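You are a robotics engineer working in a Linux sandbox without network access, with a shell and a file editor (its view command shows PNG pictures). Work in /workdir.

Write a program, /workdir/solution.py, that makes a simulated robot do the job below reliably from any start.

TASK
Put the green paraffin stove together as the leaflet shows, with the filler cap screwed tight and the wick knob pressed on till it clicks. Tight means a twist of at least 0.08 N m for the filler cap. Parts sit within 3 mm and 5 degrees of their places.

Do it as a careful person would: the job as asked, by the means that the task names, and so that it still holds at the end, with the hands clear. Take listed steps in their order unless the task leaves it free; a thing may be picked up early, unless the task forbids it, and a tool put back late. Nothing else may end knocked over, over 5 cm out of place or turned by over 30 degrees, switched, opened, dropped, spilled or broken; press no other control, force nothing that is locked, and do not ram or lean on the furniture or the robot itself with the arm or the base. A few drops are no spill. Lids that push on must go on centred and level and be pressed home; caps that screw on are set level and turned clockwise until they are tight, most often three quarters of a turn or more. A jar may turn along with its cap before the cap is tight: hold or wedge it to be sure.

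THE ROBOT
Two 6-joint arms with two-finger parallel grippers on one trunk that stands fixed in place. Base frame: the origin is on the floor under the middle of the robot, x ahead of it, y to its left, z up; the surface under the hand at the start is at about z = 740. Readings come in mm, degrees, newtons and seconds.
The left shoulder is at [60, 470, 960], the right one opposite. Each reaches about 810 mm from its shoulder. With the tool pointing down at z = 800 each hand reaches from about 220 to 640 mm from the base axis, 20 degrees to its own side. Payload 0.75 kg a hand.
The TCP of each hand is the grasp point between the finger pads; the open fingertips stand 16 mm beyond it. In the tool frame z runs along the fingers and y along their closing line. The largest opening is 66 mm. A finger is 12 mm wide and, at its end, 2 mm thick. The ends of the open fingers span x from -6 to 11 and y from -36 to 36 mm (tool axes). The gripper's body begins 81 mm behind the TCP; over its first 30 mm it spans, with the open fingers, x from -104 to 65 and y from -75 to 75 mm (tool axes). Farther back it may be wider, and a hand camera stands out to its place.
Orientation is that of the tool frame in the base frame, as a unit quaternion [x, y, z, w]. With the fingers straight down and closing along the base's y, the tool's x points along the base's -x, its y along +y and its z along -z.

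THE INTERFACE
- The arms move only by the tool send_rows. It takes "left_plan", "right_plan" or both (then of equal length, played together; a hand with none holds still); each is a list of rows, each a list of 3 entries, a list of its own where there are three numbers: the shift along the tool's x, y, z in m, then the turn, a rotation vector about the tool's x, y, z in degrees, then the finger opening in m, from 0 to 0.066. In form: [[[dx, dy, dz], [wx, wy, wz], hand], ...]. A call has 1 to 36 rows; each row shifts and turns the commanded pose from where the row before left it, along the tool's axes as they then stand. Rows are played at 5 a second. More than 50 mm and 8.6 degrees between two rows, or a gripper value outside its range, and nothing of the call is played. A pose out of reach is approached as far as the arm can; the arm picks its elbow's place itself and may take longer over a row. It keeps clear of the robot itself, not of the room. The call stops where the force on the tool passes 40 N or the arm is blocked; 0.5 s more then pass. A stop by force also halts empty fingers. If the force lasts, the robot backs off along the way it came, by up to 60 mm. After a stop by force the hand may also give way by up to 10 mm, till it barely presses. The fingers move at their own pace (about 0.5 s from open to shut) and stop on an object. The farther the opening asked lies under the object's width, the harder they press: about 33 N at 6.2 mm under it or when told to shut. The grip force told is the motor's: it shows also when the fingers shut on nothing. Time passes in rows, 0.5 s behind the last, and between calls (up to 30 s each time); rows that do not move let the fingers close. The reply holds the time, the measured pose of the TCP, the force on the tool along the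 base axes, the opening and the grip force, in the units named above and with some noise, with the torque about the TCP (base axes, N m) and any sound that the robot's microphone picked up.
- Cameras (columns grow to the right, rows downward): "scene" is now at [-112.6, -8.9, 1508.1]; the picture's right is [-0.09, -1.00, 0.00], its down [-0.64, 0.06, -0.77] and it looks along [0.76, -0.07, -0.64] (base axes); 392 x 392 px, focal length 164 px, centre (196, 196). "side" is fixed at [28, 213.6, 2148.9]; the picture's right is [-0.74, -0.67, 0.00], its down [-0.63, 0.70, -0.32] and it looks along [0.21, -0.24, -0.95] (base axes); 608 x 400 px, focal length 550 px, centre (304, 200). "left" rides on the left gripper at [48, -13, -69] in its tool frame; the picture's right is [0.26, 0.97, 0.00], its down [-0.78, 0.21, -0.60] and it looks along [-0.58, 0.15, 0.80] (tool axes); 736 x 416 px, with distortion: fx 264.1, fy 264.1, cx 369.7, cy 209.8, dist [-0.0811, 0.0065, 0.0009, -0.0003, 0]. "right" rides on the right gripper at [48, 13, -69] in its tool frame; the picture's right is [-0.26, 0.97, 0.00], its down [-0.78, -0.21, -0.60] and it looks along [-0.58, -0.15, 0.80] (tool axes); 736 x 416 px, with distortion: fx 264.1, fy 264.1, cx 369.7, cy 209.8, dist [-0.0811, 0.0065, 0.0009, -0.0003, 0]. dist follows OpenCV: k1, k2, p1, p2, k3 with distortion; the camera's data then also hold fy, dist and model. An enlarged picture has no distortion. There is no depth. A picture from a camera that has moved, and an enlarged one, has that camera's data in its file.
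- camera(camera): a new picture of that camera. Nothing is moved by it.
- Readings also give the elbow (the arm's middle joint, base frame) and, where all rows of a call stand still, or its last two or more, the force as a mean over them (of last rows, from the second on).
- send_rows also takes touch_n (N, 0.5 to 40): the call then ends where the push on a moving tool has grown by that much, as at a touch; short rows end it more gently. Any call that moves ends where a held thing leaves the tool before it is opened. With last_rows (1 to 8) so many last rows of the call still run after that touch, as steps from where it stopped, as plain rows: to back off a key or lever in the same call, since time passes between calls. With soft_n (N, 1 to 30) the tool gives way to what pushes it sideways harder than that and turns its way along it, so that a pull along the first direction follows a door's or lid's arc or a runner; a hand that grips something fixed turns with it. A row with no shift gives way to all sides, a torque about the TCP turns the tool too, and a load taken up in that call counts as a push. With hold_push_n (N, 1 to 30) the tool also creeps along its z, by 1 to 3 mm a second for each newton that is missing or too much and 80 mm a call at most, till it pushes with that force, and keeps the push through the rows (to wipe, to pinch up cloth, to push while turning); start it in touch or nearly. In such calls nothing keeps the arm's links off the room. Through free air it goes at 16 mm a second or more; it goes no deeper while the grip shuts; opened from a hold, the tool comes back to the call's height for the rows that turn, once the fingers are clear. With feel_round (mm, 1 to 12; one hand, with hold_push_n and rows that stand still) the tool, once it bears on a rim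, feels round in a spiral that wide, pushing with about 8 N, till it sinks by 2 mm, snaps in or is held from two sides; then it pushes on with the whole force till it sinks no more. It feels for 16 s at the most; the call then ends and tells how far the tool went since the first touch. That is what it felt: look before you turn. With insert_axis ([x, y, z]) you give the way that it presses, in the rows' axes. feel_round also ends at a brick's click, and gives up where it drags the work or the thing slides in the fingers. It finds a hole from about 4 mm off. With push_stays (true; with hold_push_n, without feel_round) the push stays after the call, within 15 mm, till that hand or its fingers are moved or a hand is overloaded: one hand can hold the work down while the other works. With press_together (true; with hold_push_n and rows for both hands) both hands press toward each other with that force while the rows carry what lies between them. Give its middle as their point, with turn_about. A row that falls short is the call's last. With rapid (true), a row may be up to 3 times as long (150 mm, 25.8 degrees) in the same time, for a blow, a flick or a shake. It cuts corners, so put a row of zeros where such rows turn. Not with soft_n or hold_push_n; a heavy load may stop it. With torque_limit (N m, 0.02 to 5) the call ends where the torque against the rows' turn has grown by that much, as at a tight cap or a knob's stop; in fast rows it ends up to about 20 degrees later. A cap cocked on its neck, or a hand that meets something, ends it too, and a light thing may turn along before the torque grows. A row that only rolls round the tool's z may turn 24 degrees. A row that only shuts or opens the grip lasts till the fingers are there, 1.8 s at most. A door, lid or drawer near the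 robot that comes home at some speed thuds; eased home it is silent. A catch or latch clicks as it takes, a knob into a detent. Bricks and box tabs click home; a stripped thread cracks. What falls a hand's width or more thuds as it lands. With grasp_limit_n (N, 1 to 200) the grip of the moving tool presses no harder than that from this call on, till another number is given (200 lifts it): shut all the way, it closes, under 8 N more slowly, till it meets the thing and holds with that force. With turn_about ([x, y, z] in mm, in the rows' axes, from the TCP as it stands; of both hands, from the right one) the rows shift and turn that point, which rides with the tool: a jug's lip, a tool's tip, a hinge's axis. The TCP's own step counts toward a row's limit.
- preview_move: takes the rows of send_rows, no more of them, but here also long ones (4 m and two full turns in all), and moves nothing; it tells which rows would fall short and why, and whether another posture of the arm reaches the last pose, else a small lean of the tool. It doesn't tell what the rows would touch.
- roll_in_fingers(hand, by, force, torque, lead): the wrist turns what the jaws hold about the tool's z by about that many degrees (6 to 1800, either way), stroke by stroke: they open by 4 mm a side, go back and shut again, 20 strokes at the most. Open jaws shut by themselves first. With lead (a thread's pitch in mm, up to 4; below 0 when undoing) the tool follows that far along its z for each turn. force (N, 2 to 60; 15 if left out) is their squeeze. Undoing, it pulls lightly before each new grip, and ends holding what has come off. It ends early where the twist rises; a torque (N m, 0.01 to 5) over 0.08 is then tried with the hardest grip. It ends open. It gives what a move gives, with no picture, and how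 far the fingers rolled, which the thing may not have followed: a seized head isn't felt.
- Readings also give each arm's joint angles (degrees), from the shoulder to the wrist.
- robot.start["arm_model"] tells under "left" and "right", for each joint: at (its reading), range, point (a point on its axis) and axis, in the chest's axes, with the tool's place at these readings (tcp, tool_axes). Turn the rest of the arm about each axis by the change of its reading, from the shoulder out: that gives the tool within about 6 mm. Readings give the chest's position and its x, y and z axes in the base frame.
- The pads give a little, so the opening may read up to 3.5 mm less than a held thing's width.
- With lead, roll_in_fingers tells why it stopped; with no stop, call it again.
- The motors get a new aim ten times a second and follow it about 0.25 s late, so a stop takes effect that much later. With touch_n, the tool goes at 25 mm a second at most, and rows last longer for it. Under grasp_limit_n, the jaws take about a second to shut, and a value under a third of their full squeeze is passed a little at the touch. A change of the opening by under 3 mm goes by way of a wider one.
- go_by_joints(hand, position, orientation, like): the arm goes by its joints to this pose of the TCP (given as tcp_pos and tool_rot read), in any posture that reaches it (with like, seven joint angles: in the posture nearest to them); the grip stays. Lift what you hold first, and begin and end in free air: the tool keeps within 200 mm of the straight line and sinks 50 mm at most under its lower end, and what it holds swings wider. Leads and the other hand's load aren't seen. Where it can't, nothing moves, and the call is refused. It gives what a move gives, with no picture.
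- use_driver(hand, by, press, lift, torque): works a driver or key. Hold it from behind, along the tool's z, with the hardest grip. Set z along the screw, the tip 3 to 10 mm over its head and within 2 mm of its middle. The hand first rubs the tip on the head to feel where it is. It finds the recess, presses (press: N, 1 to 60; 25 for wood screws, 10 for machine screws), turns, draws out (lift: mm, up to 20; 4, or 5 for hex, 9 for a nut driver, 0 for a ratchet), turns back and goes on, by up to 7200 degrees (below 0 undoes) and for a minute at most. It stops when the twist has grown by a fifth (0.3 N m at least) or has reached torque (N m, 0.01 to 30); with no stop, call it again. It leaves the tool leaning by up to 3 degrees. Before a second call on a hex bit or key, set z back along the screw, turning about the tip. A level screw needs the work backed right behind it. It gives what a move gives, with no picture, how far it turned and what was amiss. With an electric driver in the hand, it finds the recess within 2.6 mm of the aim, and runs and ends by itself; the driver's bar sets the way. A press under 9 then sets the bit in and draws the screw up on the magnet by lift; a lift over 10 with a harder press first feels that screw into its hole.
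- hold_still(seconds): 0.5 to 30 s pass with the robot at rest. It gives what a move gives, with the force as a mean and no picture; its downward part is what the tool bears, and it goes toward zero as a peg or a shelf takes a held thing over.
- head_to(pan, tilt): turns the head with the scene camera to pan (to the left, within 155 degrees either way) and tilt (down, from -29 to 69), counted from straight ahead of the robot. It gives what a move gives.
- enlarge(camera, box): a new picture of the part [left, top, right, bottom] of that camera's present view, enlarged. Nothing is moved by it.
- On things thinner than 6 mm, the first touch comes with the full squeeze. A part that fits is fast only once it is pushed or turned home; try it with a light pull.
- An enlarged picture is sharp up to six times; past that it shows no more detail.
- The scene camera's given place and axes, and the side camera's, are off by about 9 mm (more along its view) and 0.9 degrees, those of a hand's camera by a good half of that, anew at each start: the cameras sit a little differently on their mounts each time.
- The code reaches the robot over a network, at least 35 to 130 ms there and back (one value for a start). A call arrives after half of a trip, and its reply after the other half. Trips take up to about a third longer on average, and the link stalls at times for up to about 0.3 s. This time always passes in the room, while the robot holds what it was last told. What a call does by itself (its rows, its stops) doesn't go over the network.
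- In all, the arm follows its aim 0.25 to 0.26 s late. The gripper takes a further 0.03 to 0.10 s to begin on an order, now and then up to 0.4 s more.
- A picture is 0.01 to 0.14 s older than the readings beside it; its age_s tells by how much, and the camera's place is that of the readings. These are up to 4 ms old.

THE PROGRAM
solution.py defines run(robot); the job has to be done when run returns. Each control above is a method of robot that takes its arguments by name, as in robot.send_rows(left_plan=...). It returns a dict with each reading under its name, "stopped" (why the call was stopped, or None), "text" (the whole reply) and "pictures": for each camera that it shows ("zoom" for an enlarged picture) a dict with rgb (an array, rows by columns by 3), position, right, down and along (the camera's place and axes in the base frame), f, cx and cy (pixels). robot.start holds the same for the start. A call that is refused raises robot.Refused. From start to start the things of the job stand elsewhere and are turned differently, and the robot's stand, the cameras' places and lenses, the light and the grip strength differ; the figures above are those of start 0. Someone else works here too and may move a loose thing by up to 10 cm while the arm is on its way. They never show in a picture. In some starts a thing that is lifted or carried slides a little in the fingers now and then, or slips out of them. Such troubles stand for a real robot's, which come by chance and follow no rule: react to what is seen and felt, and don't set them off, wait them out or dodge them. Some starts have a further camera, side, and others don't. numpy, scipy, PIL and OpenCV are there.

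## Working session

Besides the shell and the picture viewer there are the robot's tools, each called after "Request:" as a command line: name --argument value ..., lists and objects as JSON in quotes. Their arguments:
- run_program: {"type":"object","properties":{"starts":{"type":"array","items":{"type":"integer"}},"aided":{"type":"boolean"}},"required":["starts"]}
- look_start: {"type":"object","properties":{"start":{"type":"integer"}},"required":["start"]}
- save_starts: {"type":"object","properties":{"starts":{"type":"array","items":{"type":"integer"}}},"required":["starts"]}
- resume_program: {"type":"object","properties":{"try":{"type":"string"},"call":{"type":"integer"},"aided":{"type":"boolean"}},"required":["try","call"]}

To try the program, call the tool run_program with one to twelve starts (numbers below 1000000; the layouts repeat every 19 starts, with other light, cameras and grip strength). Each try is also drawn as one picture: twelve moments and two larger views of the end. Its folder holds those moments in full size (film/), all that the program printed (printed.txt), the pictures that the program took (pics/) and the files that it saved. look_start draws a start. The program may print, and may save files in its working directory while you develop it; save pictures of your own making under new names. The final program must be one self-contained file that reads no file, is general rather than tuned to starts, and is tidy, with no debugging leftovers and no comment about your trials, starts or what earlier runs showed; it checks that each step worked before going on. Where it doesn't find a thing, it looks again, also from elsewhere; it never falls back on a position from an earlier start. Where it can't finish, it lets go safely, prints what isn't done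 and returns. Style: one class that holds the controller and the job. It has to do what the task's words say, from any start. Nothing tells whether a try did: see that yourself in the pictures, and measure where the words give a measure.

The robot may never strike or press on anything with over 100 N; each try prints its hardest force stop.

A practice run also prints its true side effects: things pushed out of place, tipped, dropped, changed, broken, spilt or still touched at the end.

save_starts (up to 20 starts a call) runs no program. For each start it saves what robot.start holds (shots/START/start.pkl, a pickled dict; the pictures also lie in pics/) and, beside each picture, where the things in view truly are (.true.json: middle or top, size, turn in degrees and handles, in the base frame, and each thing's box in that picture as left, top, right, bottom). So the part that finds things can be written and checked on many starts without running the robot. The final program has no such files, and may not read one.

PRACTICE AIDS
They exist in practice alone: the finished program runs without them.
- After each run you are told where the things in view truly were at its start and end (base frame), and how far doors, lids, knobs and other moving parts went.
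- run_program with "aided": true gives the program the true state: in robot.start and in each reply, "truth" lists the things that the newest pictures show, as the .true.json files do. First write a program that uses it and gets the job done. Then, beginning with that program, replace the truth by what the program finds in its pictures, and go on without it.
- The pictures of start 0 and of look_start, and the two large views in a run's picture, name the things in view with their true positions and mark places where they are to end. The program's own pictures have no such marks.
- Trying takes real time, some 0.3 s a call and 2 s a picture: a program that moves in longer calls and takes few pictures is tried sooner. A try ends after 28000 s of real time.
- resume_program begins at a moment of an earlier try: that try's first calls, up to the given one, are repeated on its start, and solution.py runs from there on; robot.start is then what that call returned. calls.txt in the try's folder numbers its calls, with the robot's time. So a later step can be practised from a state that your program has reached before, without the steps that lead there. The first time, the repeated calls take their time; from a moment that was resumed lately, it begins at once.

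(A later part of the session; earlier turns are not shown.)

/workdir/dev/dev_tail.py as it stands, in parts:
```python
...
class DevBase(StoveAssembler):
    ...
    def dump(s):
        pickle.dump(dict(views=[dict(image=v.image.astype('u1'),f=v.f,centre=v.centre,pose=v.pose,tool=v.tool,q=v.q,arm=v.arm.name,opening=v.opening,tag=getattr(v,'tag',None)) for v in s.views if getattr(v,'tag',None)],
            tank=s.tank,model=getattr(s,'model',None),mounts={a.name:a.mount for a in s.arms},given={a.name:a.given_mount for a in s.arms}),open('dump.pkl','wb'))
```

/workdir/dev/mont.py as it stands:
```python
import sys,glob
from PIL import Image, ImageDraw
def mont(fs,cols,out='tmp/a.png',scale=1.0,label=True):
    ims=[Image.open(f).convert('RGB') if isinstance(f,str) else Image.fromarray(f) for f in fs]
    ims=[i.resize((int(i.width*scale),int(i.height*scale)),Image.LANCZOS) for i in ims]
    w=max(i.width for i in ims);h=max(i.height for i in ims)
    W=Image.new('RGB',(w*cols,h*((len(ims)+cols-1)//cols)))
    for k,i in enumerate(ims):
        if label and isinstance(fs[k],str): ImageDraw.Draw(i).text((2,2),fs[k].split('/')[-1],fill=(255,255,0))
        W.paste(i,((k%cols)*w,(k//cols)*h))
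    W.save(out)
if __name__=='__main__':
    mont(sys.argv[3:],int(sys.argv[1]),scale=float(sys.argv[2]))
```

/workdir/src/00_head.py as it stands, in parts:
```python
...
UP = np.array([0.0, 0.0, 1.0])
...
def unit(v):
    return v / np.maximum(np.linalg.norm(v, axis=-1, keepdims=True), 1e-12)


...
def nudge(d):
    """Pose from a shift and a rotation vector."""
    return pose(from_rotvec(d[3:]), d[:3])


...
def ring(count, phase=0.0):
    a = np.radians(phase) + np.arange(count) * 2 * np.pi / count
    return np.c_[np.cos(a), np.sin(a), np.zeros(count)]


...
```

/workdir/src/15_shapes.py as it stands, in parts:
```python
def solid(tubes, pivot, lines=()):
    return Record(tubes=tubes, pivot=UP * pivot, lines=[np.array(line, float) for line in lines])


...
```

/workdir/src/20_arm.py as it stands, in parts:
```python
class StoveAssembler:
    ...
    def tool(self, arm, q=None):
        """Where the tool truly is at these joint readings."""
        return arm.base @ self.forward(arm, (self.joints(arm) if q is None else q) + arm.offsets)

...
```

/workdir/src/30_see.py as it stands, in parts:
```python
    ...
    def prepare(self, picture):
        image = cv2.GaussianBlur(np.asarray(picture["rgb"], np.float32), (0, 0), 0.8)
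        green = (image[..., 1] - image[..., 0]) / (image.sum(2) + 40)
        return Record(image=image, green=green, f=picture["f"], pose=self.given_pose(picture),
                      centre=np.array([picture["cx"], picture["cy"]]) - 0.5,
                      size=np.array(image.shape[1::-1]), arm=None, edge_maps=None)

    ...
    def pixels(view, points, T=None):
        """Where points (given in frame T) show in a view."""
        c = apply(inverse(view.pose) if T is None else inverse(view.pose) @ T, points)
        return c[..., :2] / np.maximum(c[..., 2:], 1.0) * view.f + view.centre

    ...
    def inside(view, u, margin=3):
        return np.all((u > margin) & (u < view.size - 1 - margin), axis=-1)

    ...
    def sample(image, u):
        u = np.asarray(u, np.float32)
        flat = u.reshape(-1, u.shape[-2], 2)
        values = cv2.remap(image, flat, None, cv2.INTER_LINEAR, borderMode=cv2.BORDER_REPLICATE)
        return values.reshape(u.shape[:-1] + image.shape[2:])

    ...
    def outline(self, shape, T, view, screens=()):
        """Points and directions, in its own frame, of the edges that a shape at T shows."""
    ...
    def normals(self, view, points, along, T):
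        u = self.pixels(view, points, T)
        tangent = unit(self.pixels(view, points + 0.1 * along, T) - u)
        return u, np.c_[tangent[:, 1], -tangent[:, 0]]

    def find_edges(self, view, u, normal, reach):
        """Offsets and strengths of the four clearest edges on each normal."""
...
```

```bash
cd /workdir; ls runs/009_start3 runs/009_start3/pics | head -80; python3 -c "
import pickle
for s in (3,0,9):
    d=pickle.load(open('runs/009_start%d/dump.pkl'%s,'rb'))
    print(s,[(i,v['tag'][0][:8],v['arm'][0],round(v['f'])) for i,v in enumerate(d['views'])])
"
```

```text
runs/009_start3:
calls.txt
dump.pkl
film
film.png
pics
printed.txt
solution.py

runs/009_start3/pics:
000_left.json
000_left.png
000_right.json
000_right.png
000_scene.json
000_scene.png
000_side.json
000_side.png
007_zoom.json
007_zoom.png
011_zoom.json
011_zoom.png
014_zoom.json
014_zoom.png
017_zoom.json
017_zoom.png
020_zoom.json
020_zoom.png
023_zoom.json
023_zoom.png
025_zoom.json
025_zoom.png
028_zoom.json
028_zoom.png
031_zoom.json
031_zoom.png
034_zoom.json
034_zoom.png
037_zoom.json
037_zoom.png
040_zoom.json
040_zoom.png
046_zoom.json
046_zoom.png
049_zoom.json
049_zoom.png
051_zoom.json
051_zoom.png
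054_zoom.json
054_zoom.png
057_zoom.json
057_zoom.png
059_zoom.json
059_zoom.png
062_zoom.json
062_zoom.png
064_zoom.json
064_zoom.png
067_zoom.json
067_zoom.png
069_zoom.json
069_zoom.png
072_zoom.json
072_zoom.png
077_zoom.json
077_zoom.png
079_zoom.json
079_zoom.png
081_zoom.json
081_zoom.png
086_zoom.json
086_zoom.png
088_zoom.json
088_zoom.png
090_zoom.json
090_zoom.png
094_zoom.json
094_zoom.png
097_zoom.json
097_zoom.png
3 [(0, 'finger', 'l', 462), (1, 'finger', 'l', 462), (2, 'finger', 'l', 462), (3, 'finger', 'r', 511), (4, 'finger', 'r', 511), (5, 'finger', 'r', 511), (6, 'narrow b', 'l', 698), (7, 'narrow b', 'l', 768), (8, 'narrow b', 'l', 681), (9, 'wide bur', 'l', 690), (10, 'wide bur', 'l', 609), (11, 'wide bur', 'l', 626), (12, 'flame sp', 'r', 1144), (13, 'flame sp', 'r', 1166), (14, 'flame sp', 'r', 1050), (15, 'heat shi', 'r', 471), (16, 'heat shi', 'r', 472), (17, 'heat shi', 'r', 419), (18, 'stove po', 'r', 674), (19, 'stove po', 'r', 1270), (20, 'stove po', 'r', 737), (21, 'pot supp', 'l', 501), (22, 'pot supp', 'l', 364), (23, 'pot supp', 'l', 394), (24, 'filler c', 'r', 1286), (25, 'filler c', 'r', 1267), (26, 'filler c', 'r', 1283), (27, 'wick kno', 'r', 1288), (28, 'wick kno', 'r', 1280), (29, 'wick kno', 'r', 1272)]
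0 [(0, 'finger', 'l', 488), (1, 'finger', 'l', 488), (2, 'finger', 'l', 488), (3, 'finger', 'r', 440), (4, 'finger', 'r', 440), (5, 'finger', 'r', 440), (6, 'narrow b', 'l', 807), (7, 'narrow b', 'l', 793), (8, 'narrow b', 'l', 732), (9, 'wide bur', 'l', 741), (10, 'wide bur', 'l', 634), (11, 'wide bur', 'l', 679), (12, 'flame sp', 'r', 1192), (13, 'flame sp', 'r', 974), (14, 'flame sp', 'r', 1041), (15, 'heat shi', 'r', 535), (16, 'heat shi', 'r', 417), (17, 'heat shi', 'r', 466), (18, 'stove po', 'r', 695), (19, 'stove po', 'r', 1289), (20, 'stove po', 'r', 776), (21, 'pot supp', 'l', 442), (22, 'pot supp', 'l', 330), (23, 'pot supp', 'l', 484), (24, 'filler c', 'r', 1281), (25, 'filler c', 'r', 1265), (26, 'filler c', 'r', 1288), (27, 'wick kno', 'r', 1286), (28, 'wick kno', 'r', 1284), (29, 'wick kno', 'r', 1265)]
9 [(0, 'finger', 'l', 429), (1, 'finger', 'l', 429), (2, 'finger', 'l', 429), (3, 'finger', 'r', 496), (4, 'finger', 'r', 496), (5, 'finger', 'r', 496), (6, 'narrow b', 'l', 759), (7, 'narrow b', 'l', 754), (8, 'narrow b', 'l', 877), (9, 'wide bur', 'l', 596), (10, 'wide bur', 'l', 773), (11, 'wide bur', 'l', 574), (12, 'flame sp', 'r', 1084), (13, 'flame sp', 'r', 917), (14, 'flame sp', 'r', 1019), (15, 'heat shi', 'l', 457), (16, 'heat shi', 'l', 603), (17, 'stove po', 'r', 658), (18, 'stove po', 'r', 1157), (19, 'stove po', 'r', 732), (20, 'pot supp', 'l', 401), (21, 'pot supp', 'l', 355), (22, 'pot supp', 'l', 363), (23, 'filler c', 'l', 1273), (24, 'filler c', 'l', 1289), (25, 'filler c', 'l', 1276), (26, 'wick kno', 'l', 1272), (27, 'wick kno', 'l', 1284), (28, 'wick kno', 'l', 1283)]
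```

```bash
cd /workdir; cat > dev/ld.py <<'E'
import pickle,sys,glob,numpy as np,cv2
sys.path.insert(0,'/workdir/dev')
from mont import mont
src=''.join(open(f).read() for f in sorted(glob.glob('/workdir/src/[0-8]*.py')))
exec(src)
np.set_printoptions(precision=2,suppress=True,linewidth=170)
S=StoveAssembler.__new__(StoveAssembler)
def load(run,name='dump.pkl'):
    d=pickle.load(open('/workdir/runs/%s/%s'%(run,name),'rb')); vs=[]
    for v in d['views']:
        im=v['image'].astype('f4')
        r=Record(**v); r.image=im; r.green=(im[...,1]-im[...,0])/(im.sum(2)+40); r.size=np.array(im.shape[1::-1]); r.arm=Record(name=v['arm'],side=-1 if v['arm']=='left' else 1,mount=d['mounts'][v['arm']]); r.edge_maps=None; r.cache={}
        vs.append(r)
    return d,vs
def overlay(view,items,gain=1,rad=1):
    im=np.clip(view.image*gain,0,255).astype('u1').copy()
    for shape,T,col in items:
        p,_=S.outline(shape,T,view)
        for u in S.pixels(view,p,T): cv2.circle(im,tuple(int(v*16) for v in u),int(16*rad),col,-1,cv2.LINE_AA,4)
    return im
E
python3 -c "
exec(open('dev/ld.py').read())
d,vs=load('009_start3')
mont([v.image.astype('u1') for v in vs[6:18]],3,scale=0.85)
mont([v.image.astype('u1') for v in vs[18:30]],3,'tmp/b.png',scale=0.85)
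mont([v.image.astype('u1') for v in vs[0:6]],3,'tmp/c.png',scale=0.85)
"
```

```text
(no output)
```

View /workdir/tmp/a.png

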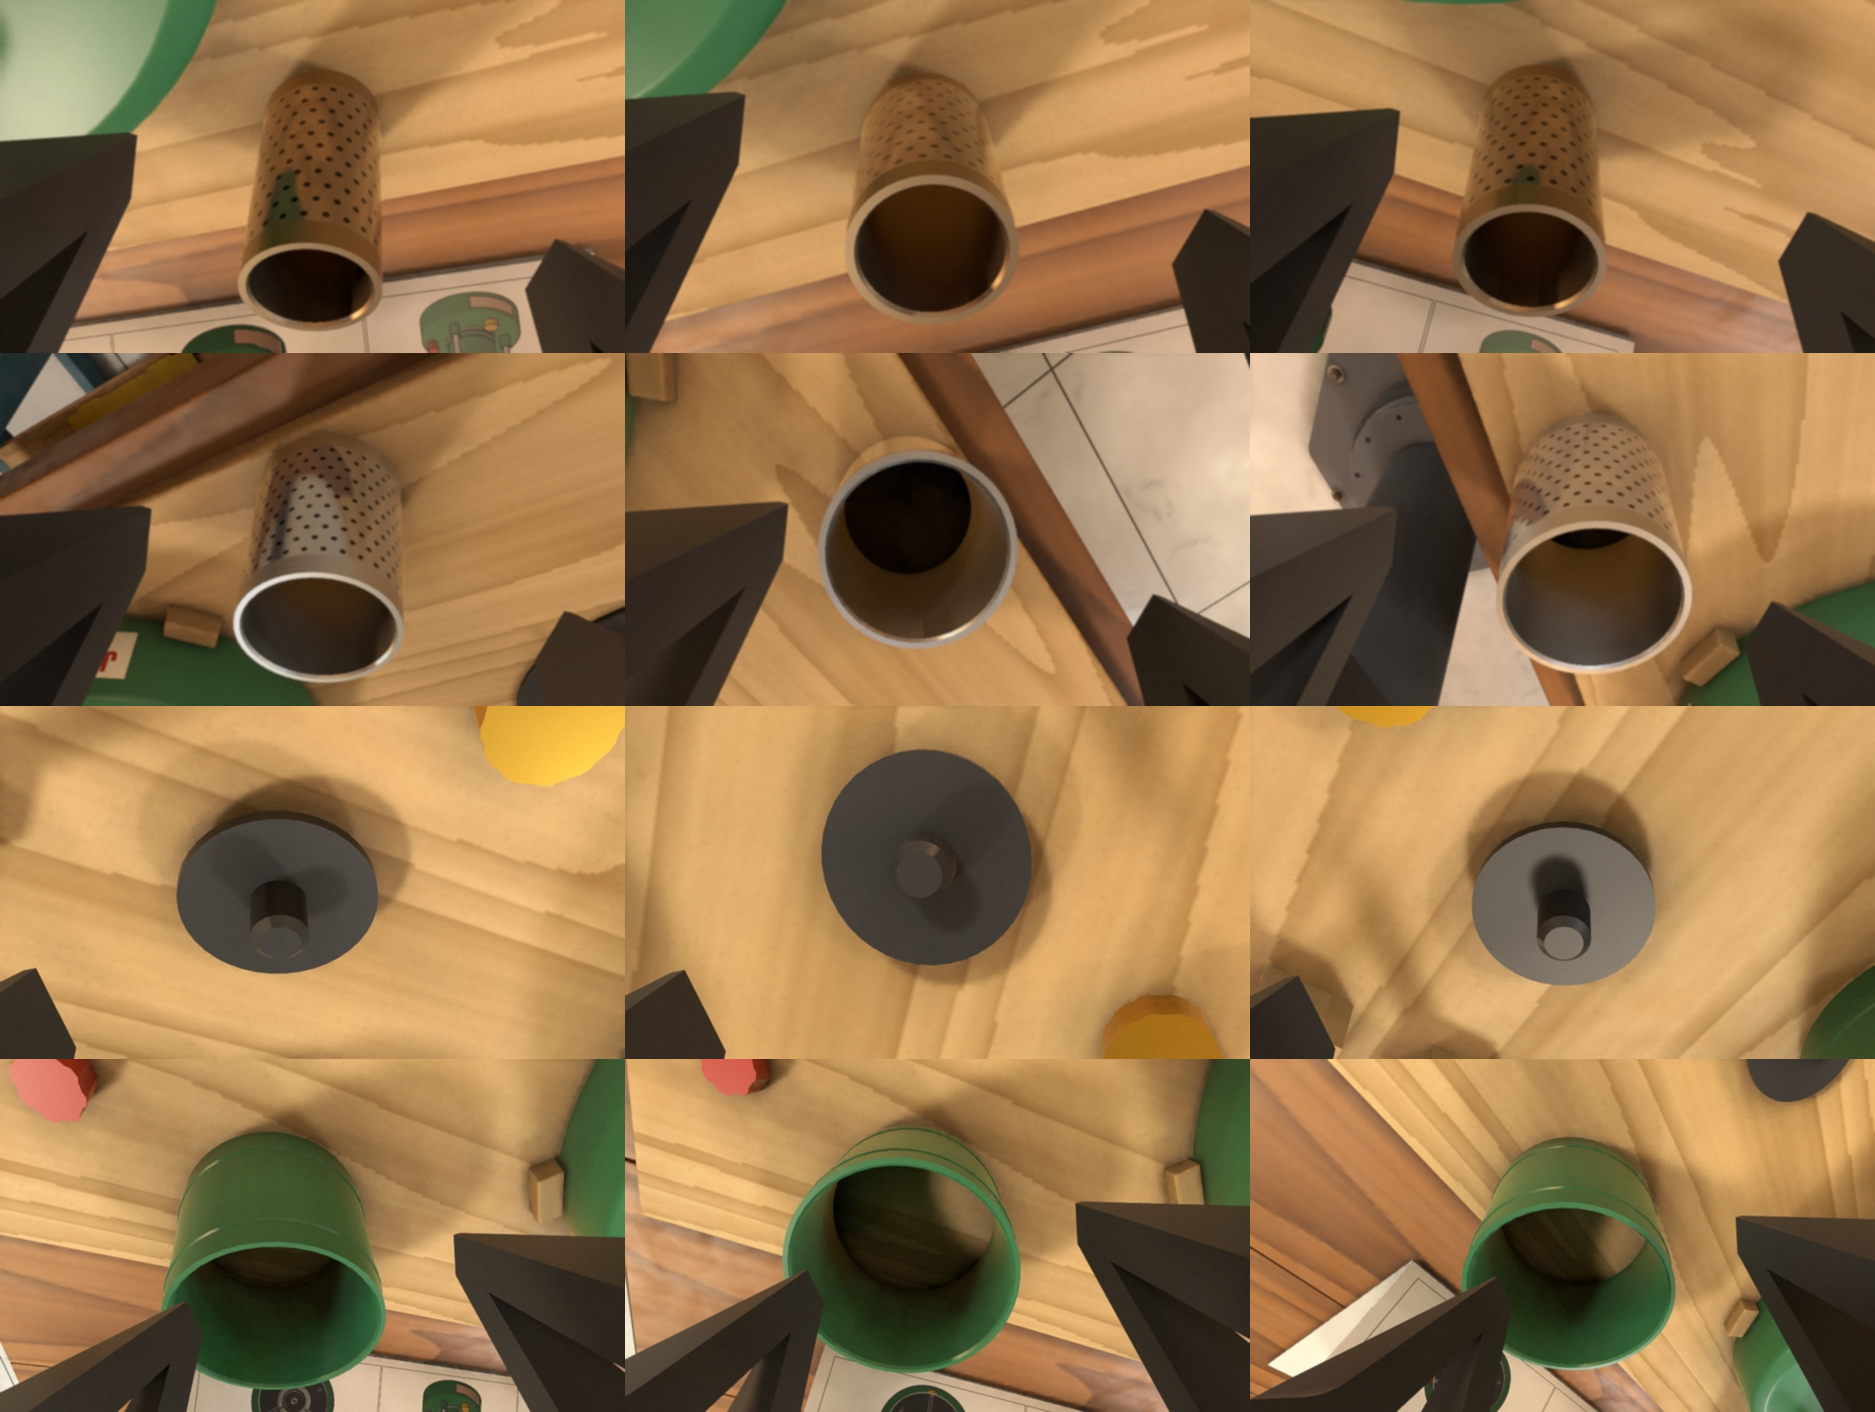

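View /workdir/tmp/b.png

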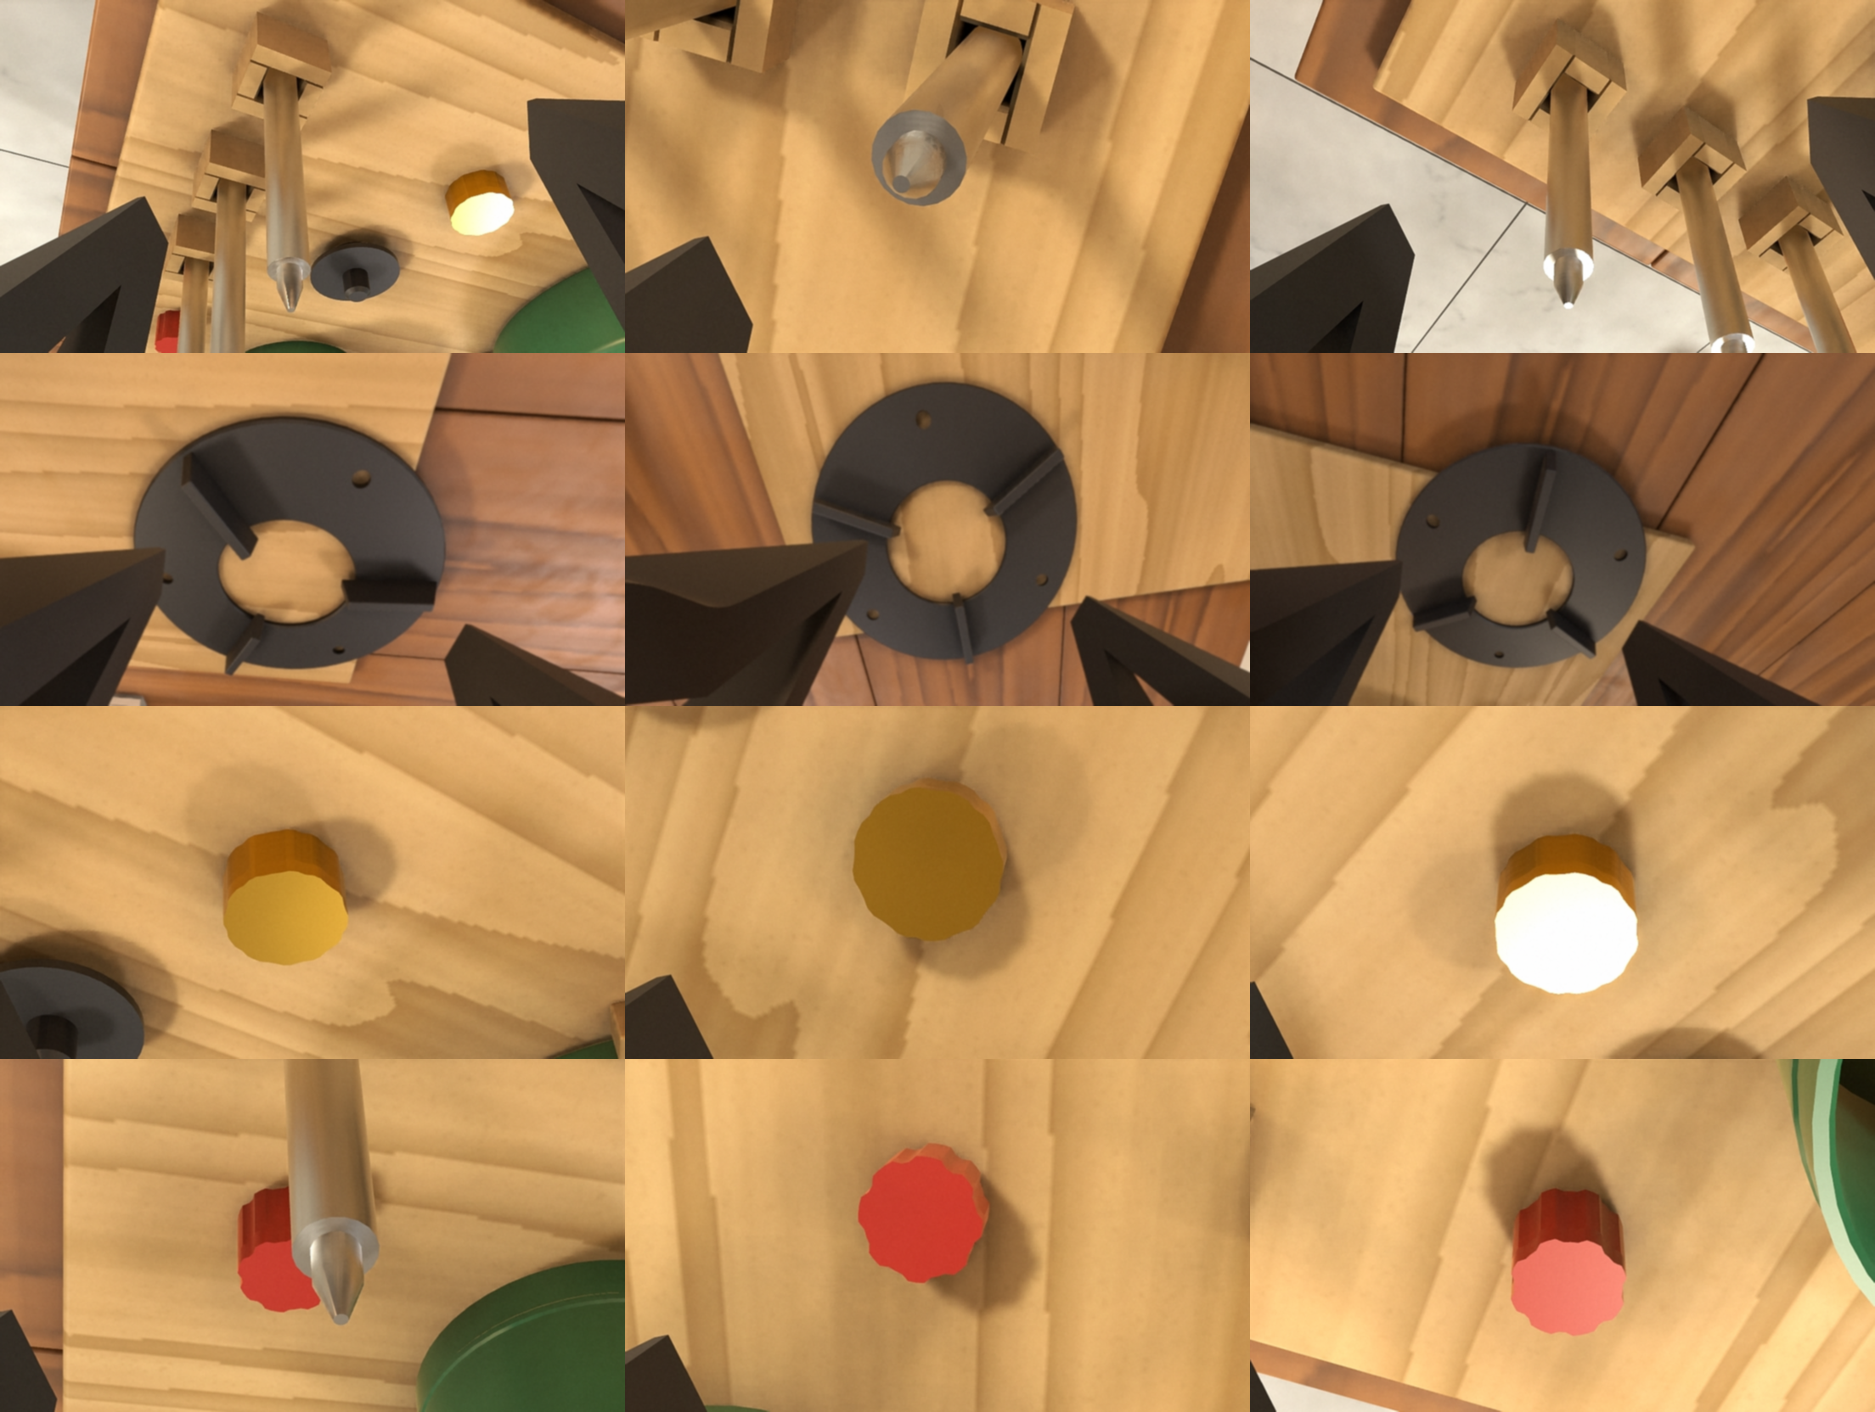

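View /workdir/tmp/c.png

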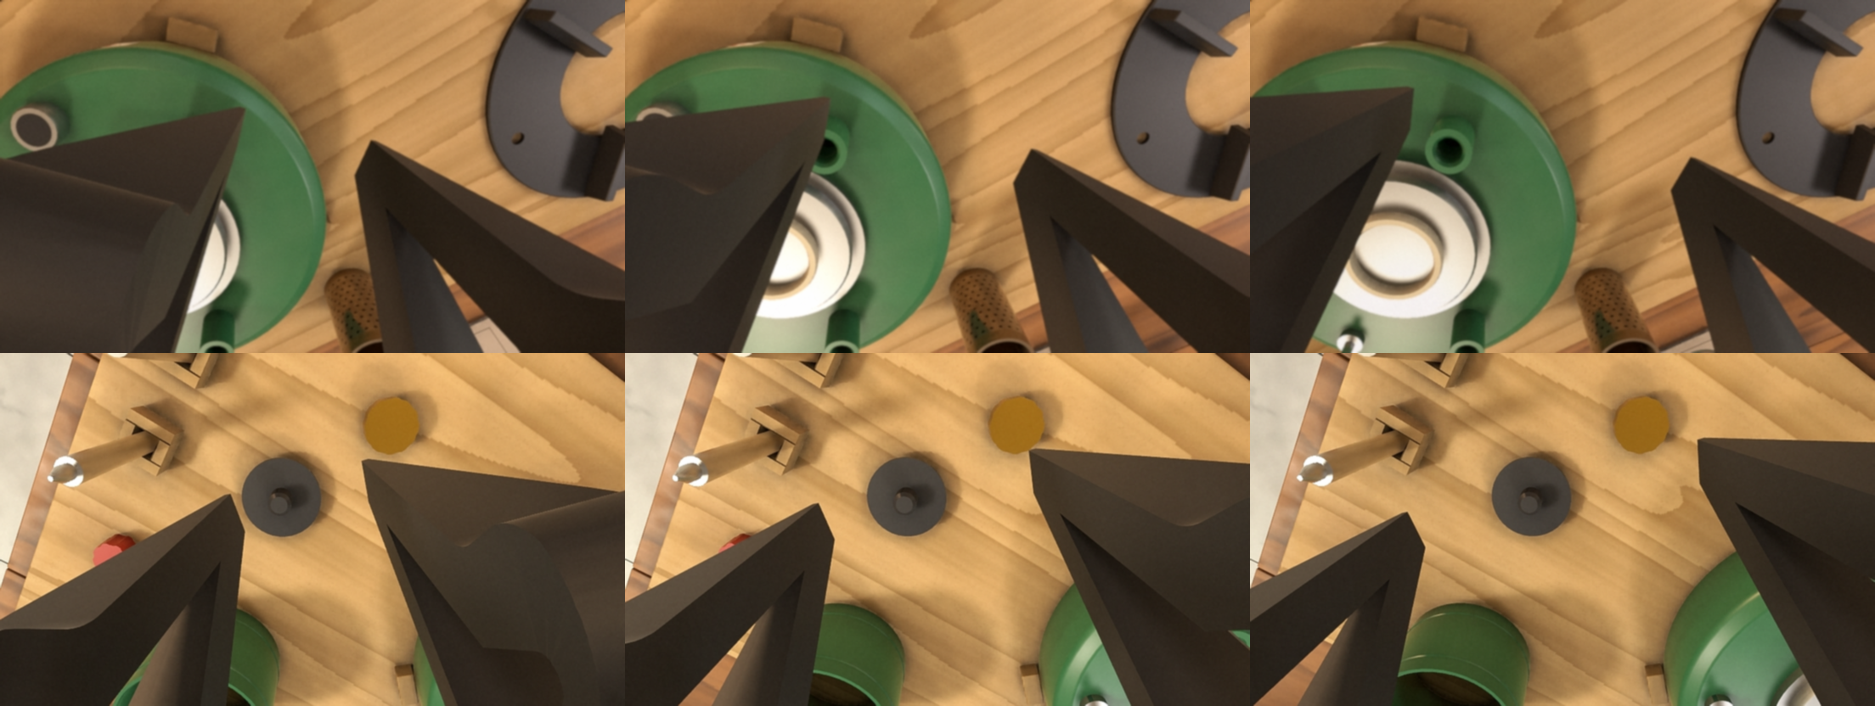

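```bash
cd /workdir; cat > dev/m1.py <<'E'
exec(open('dev/ld.py').read())
from scipy.optimize import minimize
def circ_score(v,c,r,z,n=90):
    e=ring(n); P=np.r_[c[:2],0]+UP*z
    u=S.pixels(v,P+r*e); t=unit(S.pixels(v,P+r*e+0.1*np.cross(UP,e))-u); nn=np.c_[t[:,1],-t[:,0]]
    a=S.sample(v.image,(u+nn*0.9)[None])[0]; b=S.sample(v.image,(u-nn*0.9)[None])[0]
    g=np.linalg.norm(a-b,axis=1)*S.inside(v,u)
    return np.mean(np.log1p(g/4))
base={'narrow burner sleeve':(21,78),'wide burner sleeve':(30,74),'flame spreader':(24.5,11),'heat shield':(48,78),'stove post':(6,101),'pot support':(88,4),'filler cap':(14.7,15),'wick knob':(11.6,19)}
rows={}
for s in (3,0,9):
    d,vs=load('009_start%d'%s); z0=d['tank'][2,3]
    import json
    tt={3:(425,70),0:(425,-30),9:(475,270)}[s]; off=d['tank'][:2,3]-tt
    for name,(r,z) in base.items():
        V=[v for v in vs if v.tag[0]==name]
        c=np.array(V[0].tag[1],float); c[:2]+=off
        # grid for centre
        best=max((sum(circ_score(v,c+[dx,dy,0],r,z0+z+dz,40) for v in V),dx,dy,dz) for dx in np.arange(-5,5.1,.7) for dy in np.arange(-5,5.1,.7) for dz in(-1.5,0,1.5))
        f=lambda p:-np.mean([circ_score(v,p[:3],p[3],z0+p[2]) for v in V])
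        p0=np.r_[c[0]+best[1],c[1]+best[2],z+best[3],r]
        res=minimize(f,p0,method='Nelder-Mead',options=dict(initial_simplex=p0+np.r_[np.zeros((1,4)),0.4*np.eye(4)],xatol=.02))
        print(s,name[:10].ljust(10),'dxy',res.x[:2]-c[:2],'z r',res.x[2:],'%.2f'%-res.fun)
        rows[s,name]=res.x
pickle.dump(rows,open('tmp/m1.pkl','wb'))
E
time python3 dev/m1.py
```

```text
3 narrow bur dxy [ 1.05 -0.59] z r [77.35 21.09] 2.04
3 wide burne dxy [0.56 0.92] z r [74.7 29.8] 2.42
3 flame spre dxy [-1.11 -0.19] z r [10.77 24.49] 2.67
3 heat shiel dxy [0.24 0.31] z r [77.2  47.61] 2.13
3 stove post dxy [-1.51  0.2 ] z r [99.73  5.98] 2.25
3 pot suppor dxy [0.74 0.31] z r [ 2.67 88.15] 2.19
3 filler cap dxy [-0.74  0.01] z r [14.38 14.89] 2.38
3 wick knob  dxy [-1.41 -0.52] z r [18.31 11.92] 1.54
0 narrow bur dxy [0.73 0.11] z r [77.64 21.03] 2.21
0 wide burne dxy [1.08 0.12] z r [73.74 29.8 ] 2.67
0 flame spre dxy [-0.48 -1.25] z r [10.62 24.53] 2.42
0 heat shiel dxy [-1.33 -1.41] z r [77.99 48.48] 2.40
0 stove post dxy [-1.25  0.11] z r [100.05   5.99] 1.90
0 pot suppor dxy [ 0.56 -0.05] z r [ 2.12 88.25] 2.79
0 filler cap dxy [-1.53  0.49] z r [14.63 14.87] 1.75
0 wick knob  dxy [-1.63 -0.65] z r [18.55 11.93] 1.26
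9 narrow bur dxy [-0.23  1.22] z r [78.11 20.98] 2.02
9 wide burne dxy [-1.74 -0.85] z r [73.95 29.79] 2.42
9 flame spre dxy [ 2.87 -1.55] z r [10.42 24.59] 1.97
9 heat shiel dxy [3.38 1.07] z r [78.12 47.28] 2.31
9 stove post dxy [ 2.74 -1.29] z r [99.86  6.  ] 1.95
9 pot suppor dxy [-2.86  0.51] z r [ 2.11 87.99] 2.17
9 filler cap dxy [0.24 1.12] z r [15.5  14.78] 1.49
9 wick knob  dxy [ 1.49 -1.88] z r [19.29 11.59] 1.43
real	0m10.175s
user	0m9.208s
sys	0m0.653s
```

```bash
cd /workdir; cat > dev/m2.py <<'E'
exec(open('dev/m1.py').read().split('rows={}')[0])
rows=pickle.load(open('tmp/m1.pkl','rb'))
D={s:load('009_start%d'%s) for s in (3,0,9)}
out=[]
for name,(r,z) in base.items():
    R=np.arange(0.5,r+3,0.2 if r<40 else .25); R=R[-130:] if name!='pot support' else np.arange(30,45,.2)
    Z=np.arange(z-12,z+17,.25); acc=0
    for s in D:
        d,vs=D[s]; z0=d['tank'][2,3]; p=rows[s,name]
        for v in [v for v in vs if v.tag[0]==name]:
            f=lambda q:-circ_score(v,q,p[3],z0+p[2])
            q=minimize(f,p[:2],method='Nelder-Mead',options=dict(initial_simplex=p[:2]+np.r_[np.zeros((1,2)),0.3*np.eye(2)])).x
            acc=acc+np.array([[circ_score(v,q,rr,z0+zz+(p[2]-z),36) for rr in R] for zz in Z])
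    from scipy.ndimage import maximum_filter
    pk=np.argwhere((acc==maximum_filter(acc,5))); pk=sorted(pk,key=lambda i:-acc[tuple(i)])[:7]
    print(name,[(round(R[j],1),round(Z[i],1),round(acc[i,j]/9,2)) for i,j in pk])
E
time python3 dev/m2.py | sed 's/np.float64//g; s/np.float32//g'
```

```text
narrow burner sleeve [((17.9), (76.8), (2.68)), ((18.7), (78.0), (2.56)), ((21.1), (78.0), (2.14)), ((21.1), (70.0), (1.29)), ((21.5), (73.5), (1.24)), ((21.1), (68.2), (1.09)), ((21.3), (66.8), (1.04))]
wide burner sleeve [((26.9), (72.8), (2.9)), ((27.7), (74.0), (2.86)), ((29.7), (74.0), (2.52)), ((28.7), (75.5), (1.84)), ((31.9), (68.8), (1.43)), ((29.9), (66.0), (1.4)), ((31.7), (62.2), (1.03))]
flame spreader [((24.5), (11.0), (2.46)), ((7.1), (23.0), (1.54)), ((4.9), (25.0), (1.43)), ((7.1), (11.2), (1.05)), ((7.1), (13.8), (0.76)), ((26.5), (15.2), (0.76)), ((26.9), (16.2), (0.73))]
heat shield [((48.2), (78.0), (1.76)), ((46.5), (78.2), (1.56)), ((45.8), (75.8), (1.39)), ((49.2), (73.8), (1.26)), ((50.2), (67.0), (0.96)), ((37.5), (87.5), (0.77)), ((38.0), (86.5), (0.77))]
stove post [((1.1), (114.0), (2.33)), ((5.9), (101.0), (2.09)), ((1.7), (111.8), (1.65)), ((0.5), (112.5), (1.64)), ((3.7), (106.2), (1.61)), ((3.5), (101.0), (1.56)), ((0.5), (110.0), (1.24))]
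pot support [((39.4), (3.0), (2.26)), ((37.8), (0.8), (1.77)), ((38.0), (6.8), (1.75)), ((33.8), (10.2), (1.43)), ((39.8), (18.8), (0.76)), ((42.6), (14.5), (0.62)), ((43.6), (17.8), (0.59))]
filler cap [((14.9), (15.0), (2.03)), ((16.3), (10.2), (0.74)), ((15.1), (3.0), (0.69)), ((16.3), (3.0), (0.69)), ((17.5), (11.2), (0.69)), ((17.1), (19.0), (0.67)), ((16.9), (7.2), (0.67))]
wick knob [((11.9), (19.0), (1.42)), ((12.1), (7.2), (0.81)), ((12.1), (8.0), (0.8)), ((12.1), (9.5), (0.79)), ((12.1), (12.0), (0.79)), ((12.1), (10.2), (0.79)), ((13.3), (10.8), (0.75))]
real	1m40.628s
user	1m39.392s
sys	0m0.592s
```

```bash
cd /workdir; cat > dev/f1.py <<'E'
exec(open('dev/ld.py').read())
def fshape(g,p,L=26):
    zt,xa,xb,sa,sb,th,sy,yi=p; lines=[]
    for s in(-1,1):
        P=lambda x,y,z:(x,s*(g/2+y),z)
        lines+=[(P(xa+1,yi,zt),P(xb-1,yi,zt)),(P(xa-sa,yi,zt-1),P(xa-sa*L,yi,zt-L)),(P(xb+sb,th+sy,zt-1),P(xb+sb*L,th+sy*L,zt-L))]
    return solid([],0,lines)
p0=np.array([16,-5.5,5.5,.32,.25,1.5,.36,0])
if __name__=='__main__':
    ims=[]
    for s in(3,0,9):
        d,vs=load('009_start%d'%s)
        for i in(0,2,5):
            v=vs[i]; ims.append(overlay(v,[(fshape(v.opening,p0),v.tool,(255,0,0))],1.5)); print(v.opening)
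    mont(ims,3,scale=.85)
E
python3 dev/f1.py
```

```text
29.9
66.1
66.1
29.9
65.9
65.9
30.0
66.0
66.0
```

View /workdir/tmp/a.png

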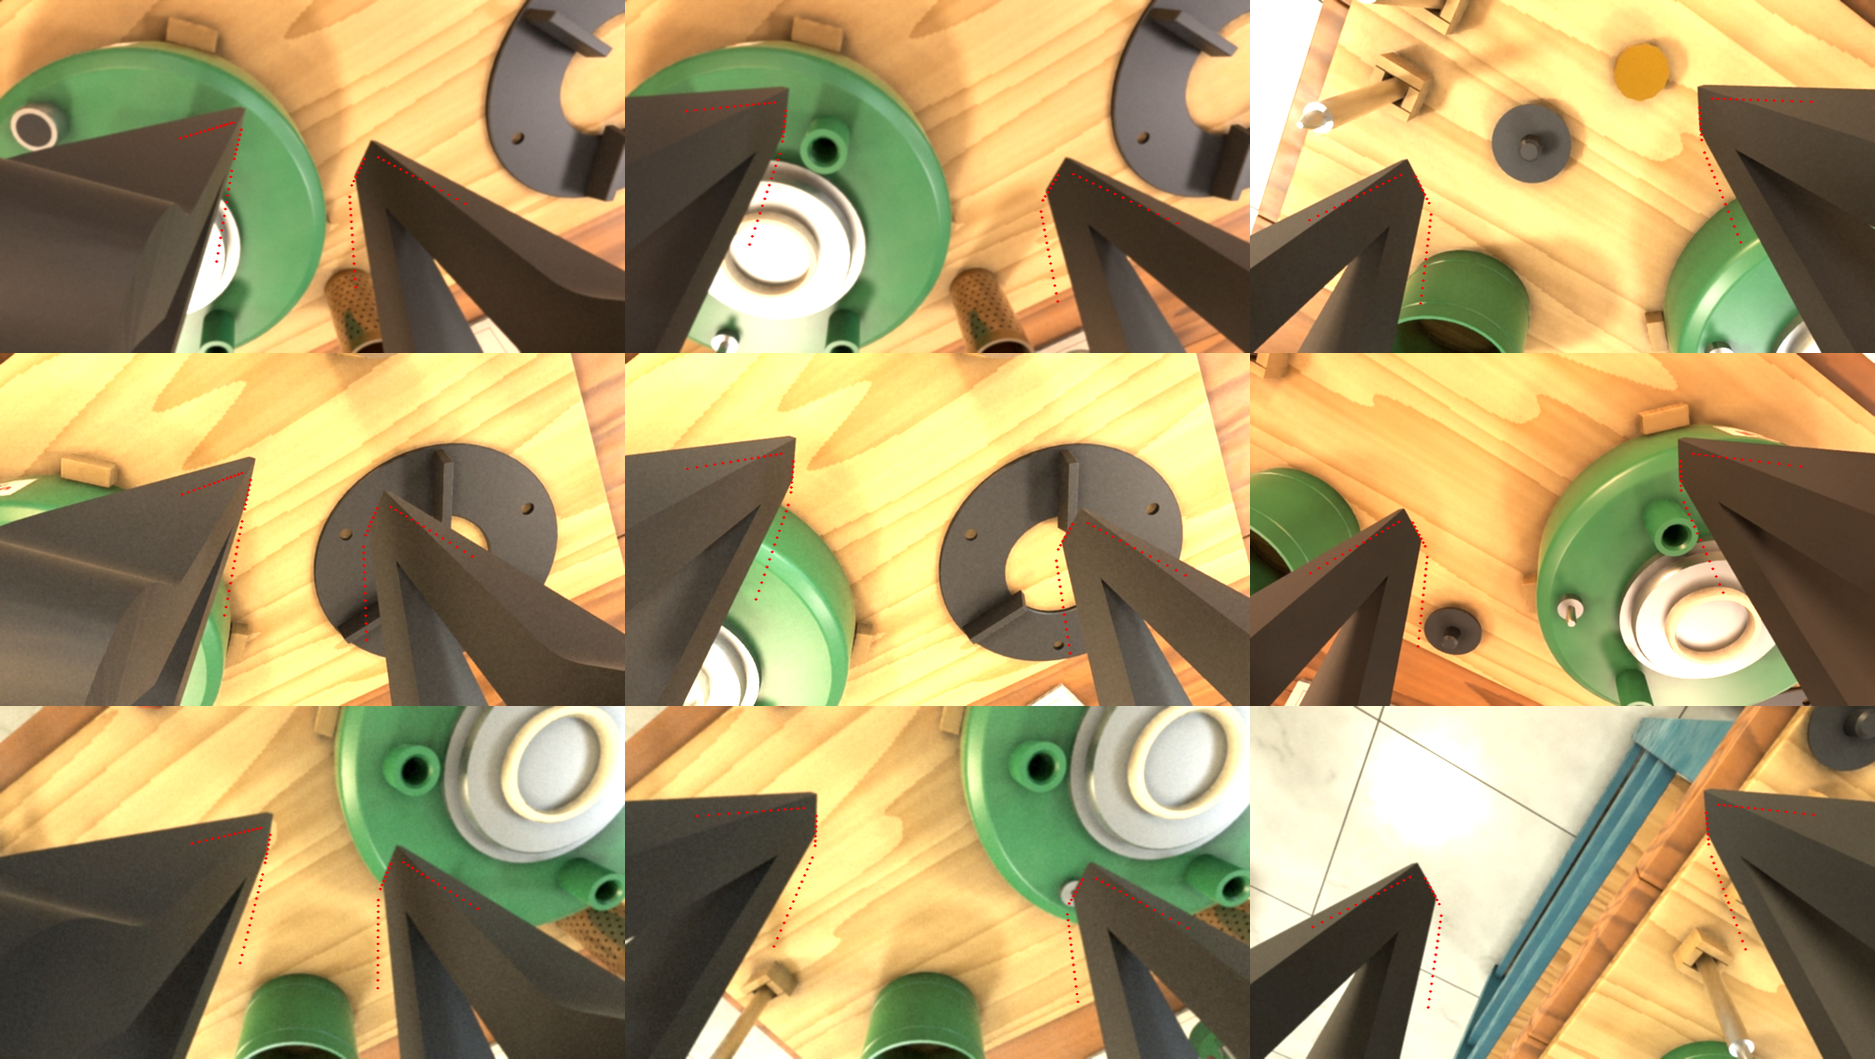

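```bash
cd /workdir; cat > dev/f2.py <<'E'
exec(open('dev/ld.py').read())
from scipy.optimize import least_squares
def flines(g,p,L=28):
    zt,xa,xb,sa,sb,th,sy,yi,si=p; lines=[]
    for s in(-1,1):
        P=lambda x,y,z:np.array((x,s*(g/2+y),z))
        lines+=[(P(xa+1.5,yi,zt),P(xb-1.5,yi,zt)),(P(xa-sa,yi+si,zt-1),P(xa-sa*L,yi+si*L,zt-L)),(P(xb+sb,th+sy,zt-1),P(xb+sb*L,th+sy*L,zt-L))]
    return lines
def pts(g,p):
    P=[];A=[]
    for k,(a,b) in enumerate(flines(g,p)):
        n=6 if k%3==0 else 12
        P.append(a+np.outer(np.linspace(0,1,n),b-a)); A.append(np.tile(unit(b-a),(n,1)))
    return np.concatenate(P),np.concatenate(A)
p=np.array([16,-4.5,8,.2,.3,1.5,.36,0,0]); D={s:load('009_start%d'%s) for s in(3,0,9)}
V=[(3*0+2*k+(i>2),D[s][1][i]) for k,s in enumerate(D) for i in range(6)]
x=np.r_[p,np.zeros(36)]
for reach in(22,16,10,6,4,3,2):
    obs=[]
    for a,v in V:
        T=v.tool@nudge(x[9+6*a:15+6*a]); P,A=pts(v.opening,x[:9]); u,n=S.normals(v,P,A,T)
        off,st=S.find_edges(v,u,n,reach); obs.append((u+n*off[:,:1],n,(st[:,0]>12)*S.inside(v,u)))
    def res(x):
        r=[]
        for (a,v),(e,n,w) in zip(V,obs):
            T=v.tool@nudge(x[9+6*a:15+6*a]); r.append(((S.pixels(v,pts(v.opening,x[:9])[0],T)-e)*n).sum(1)*w)
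        return np.r_[np.concatenate(r),(x[9:].reshape(6,6)/[.6,.6,.6,.3,.3,2]).ravel()*1.0]
    o=least_squares(res,x,loss='soft_l1',f_scale=.7,max_nfev=8); x=o.x
    print(reach,x[:9],np.median(np.abs(o.fun)))
print(x[9:].reshape(6,6))
mont([overlay(v,[(solid([],0,flines(v.opening,x[:9])),v.tool@nudge(x[9+6*a:15+6*a]),(255,0,0))],1.5) for a,v in V[::2]],3,scale=.85)
E
time python3 dev/f2.py
```

```text
22 [16.   -4.5   8.    0.19  0.27  1.5   0.36  0.01  0.1 ] 1.7875376201523747
16 [16.48 -3.74  8.34  0.27  0.22  1.66  0.44  0.14  0.09] 0.8776503236483076
10 [16.48 -3.74  8.34  0.27  0.2   1.66  0.45  0.14  0.09] 0.6354192655495419
6 [16.64 -1.75  8.23  0.35  0.2   2.2   0.43 -0.02  0.1 ] 0.10892506952120148
4 [16.68 -1.5   8.36  0.36  0.2   2.13  0.43 -0.02  0.1 ] 0.0997826031394515
3 [16.67 -1.5   8.37  0.36  0.2   2.13  0.43 -0.03  0.1 ] 0.091787578320792
2 [16.67 -1.5   8.37  0.36  0.2   2.13  0.43 -0.03  0.1 ] 0.09096539271992005
[[-0.06  0.02  0.57 -0.04 -0.07  0.02]
 [-0.18 -0.12 -0.   -0.01  0.01  0.21]
 [ 0.1   0.05 -0.09  0.04  0.03  0.74]
 [ 0.13 -0.3  -0.37 -0.05 -0.02 -0.86]
 [ 0.19 -0.16  0.13  0.08  0.02  0.05]
 [-0.19 -0.05 -0.1  -0.    0.04 -0.55]]
real	0m6.186s
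user	0m8.595s
sys	0m0.492s
```

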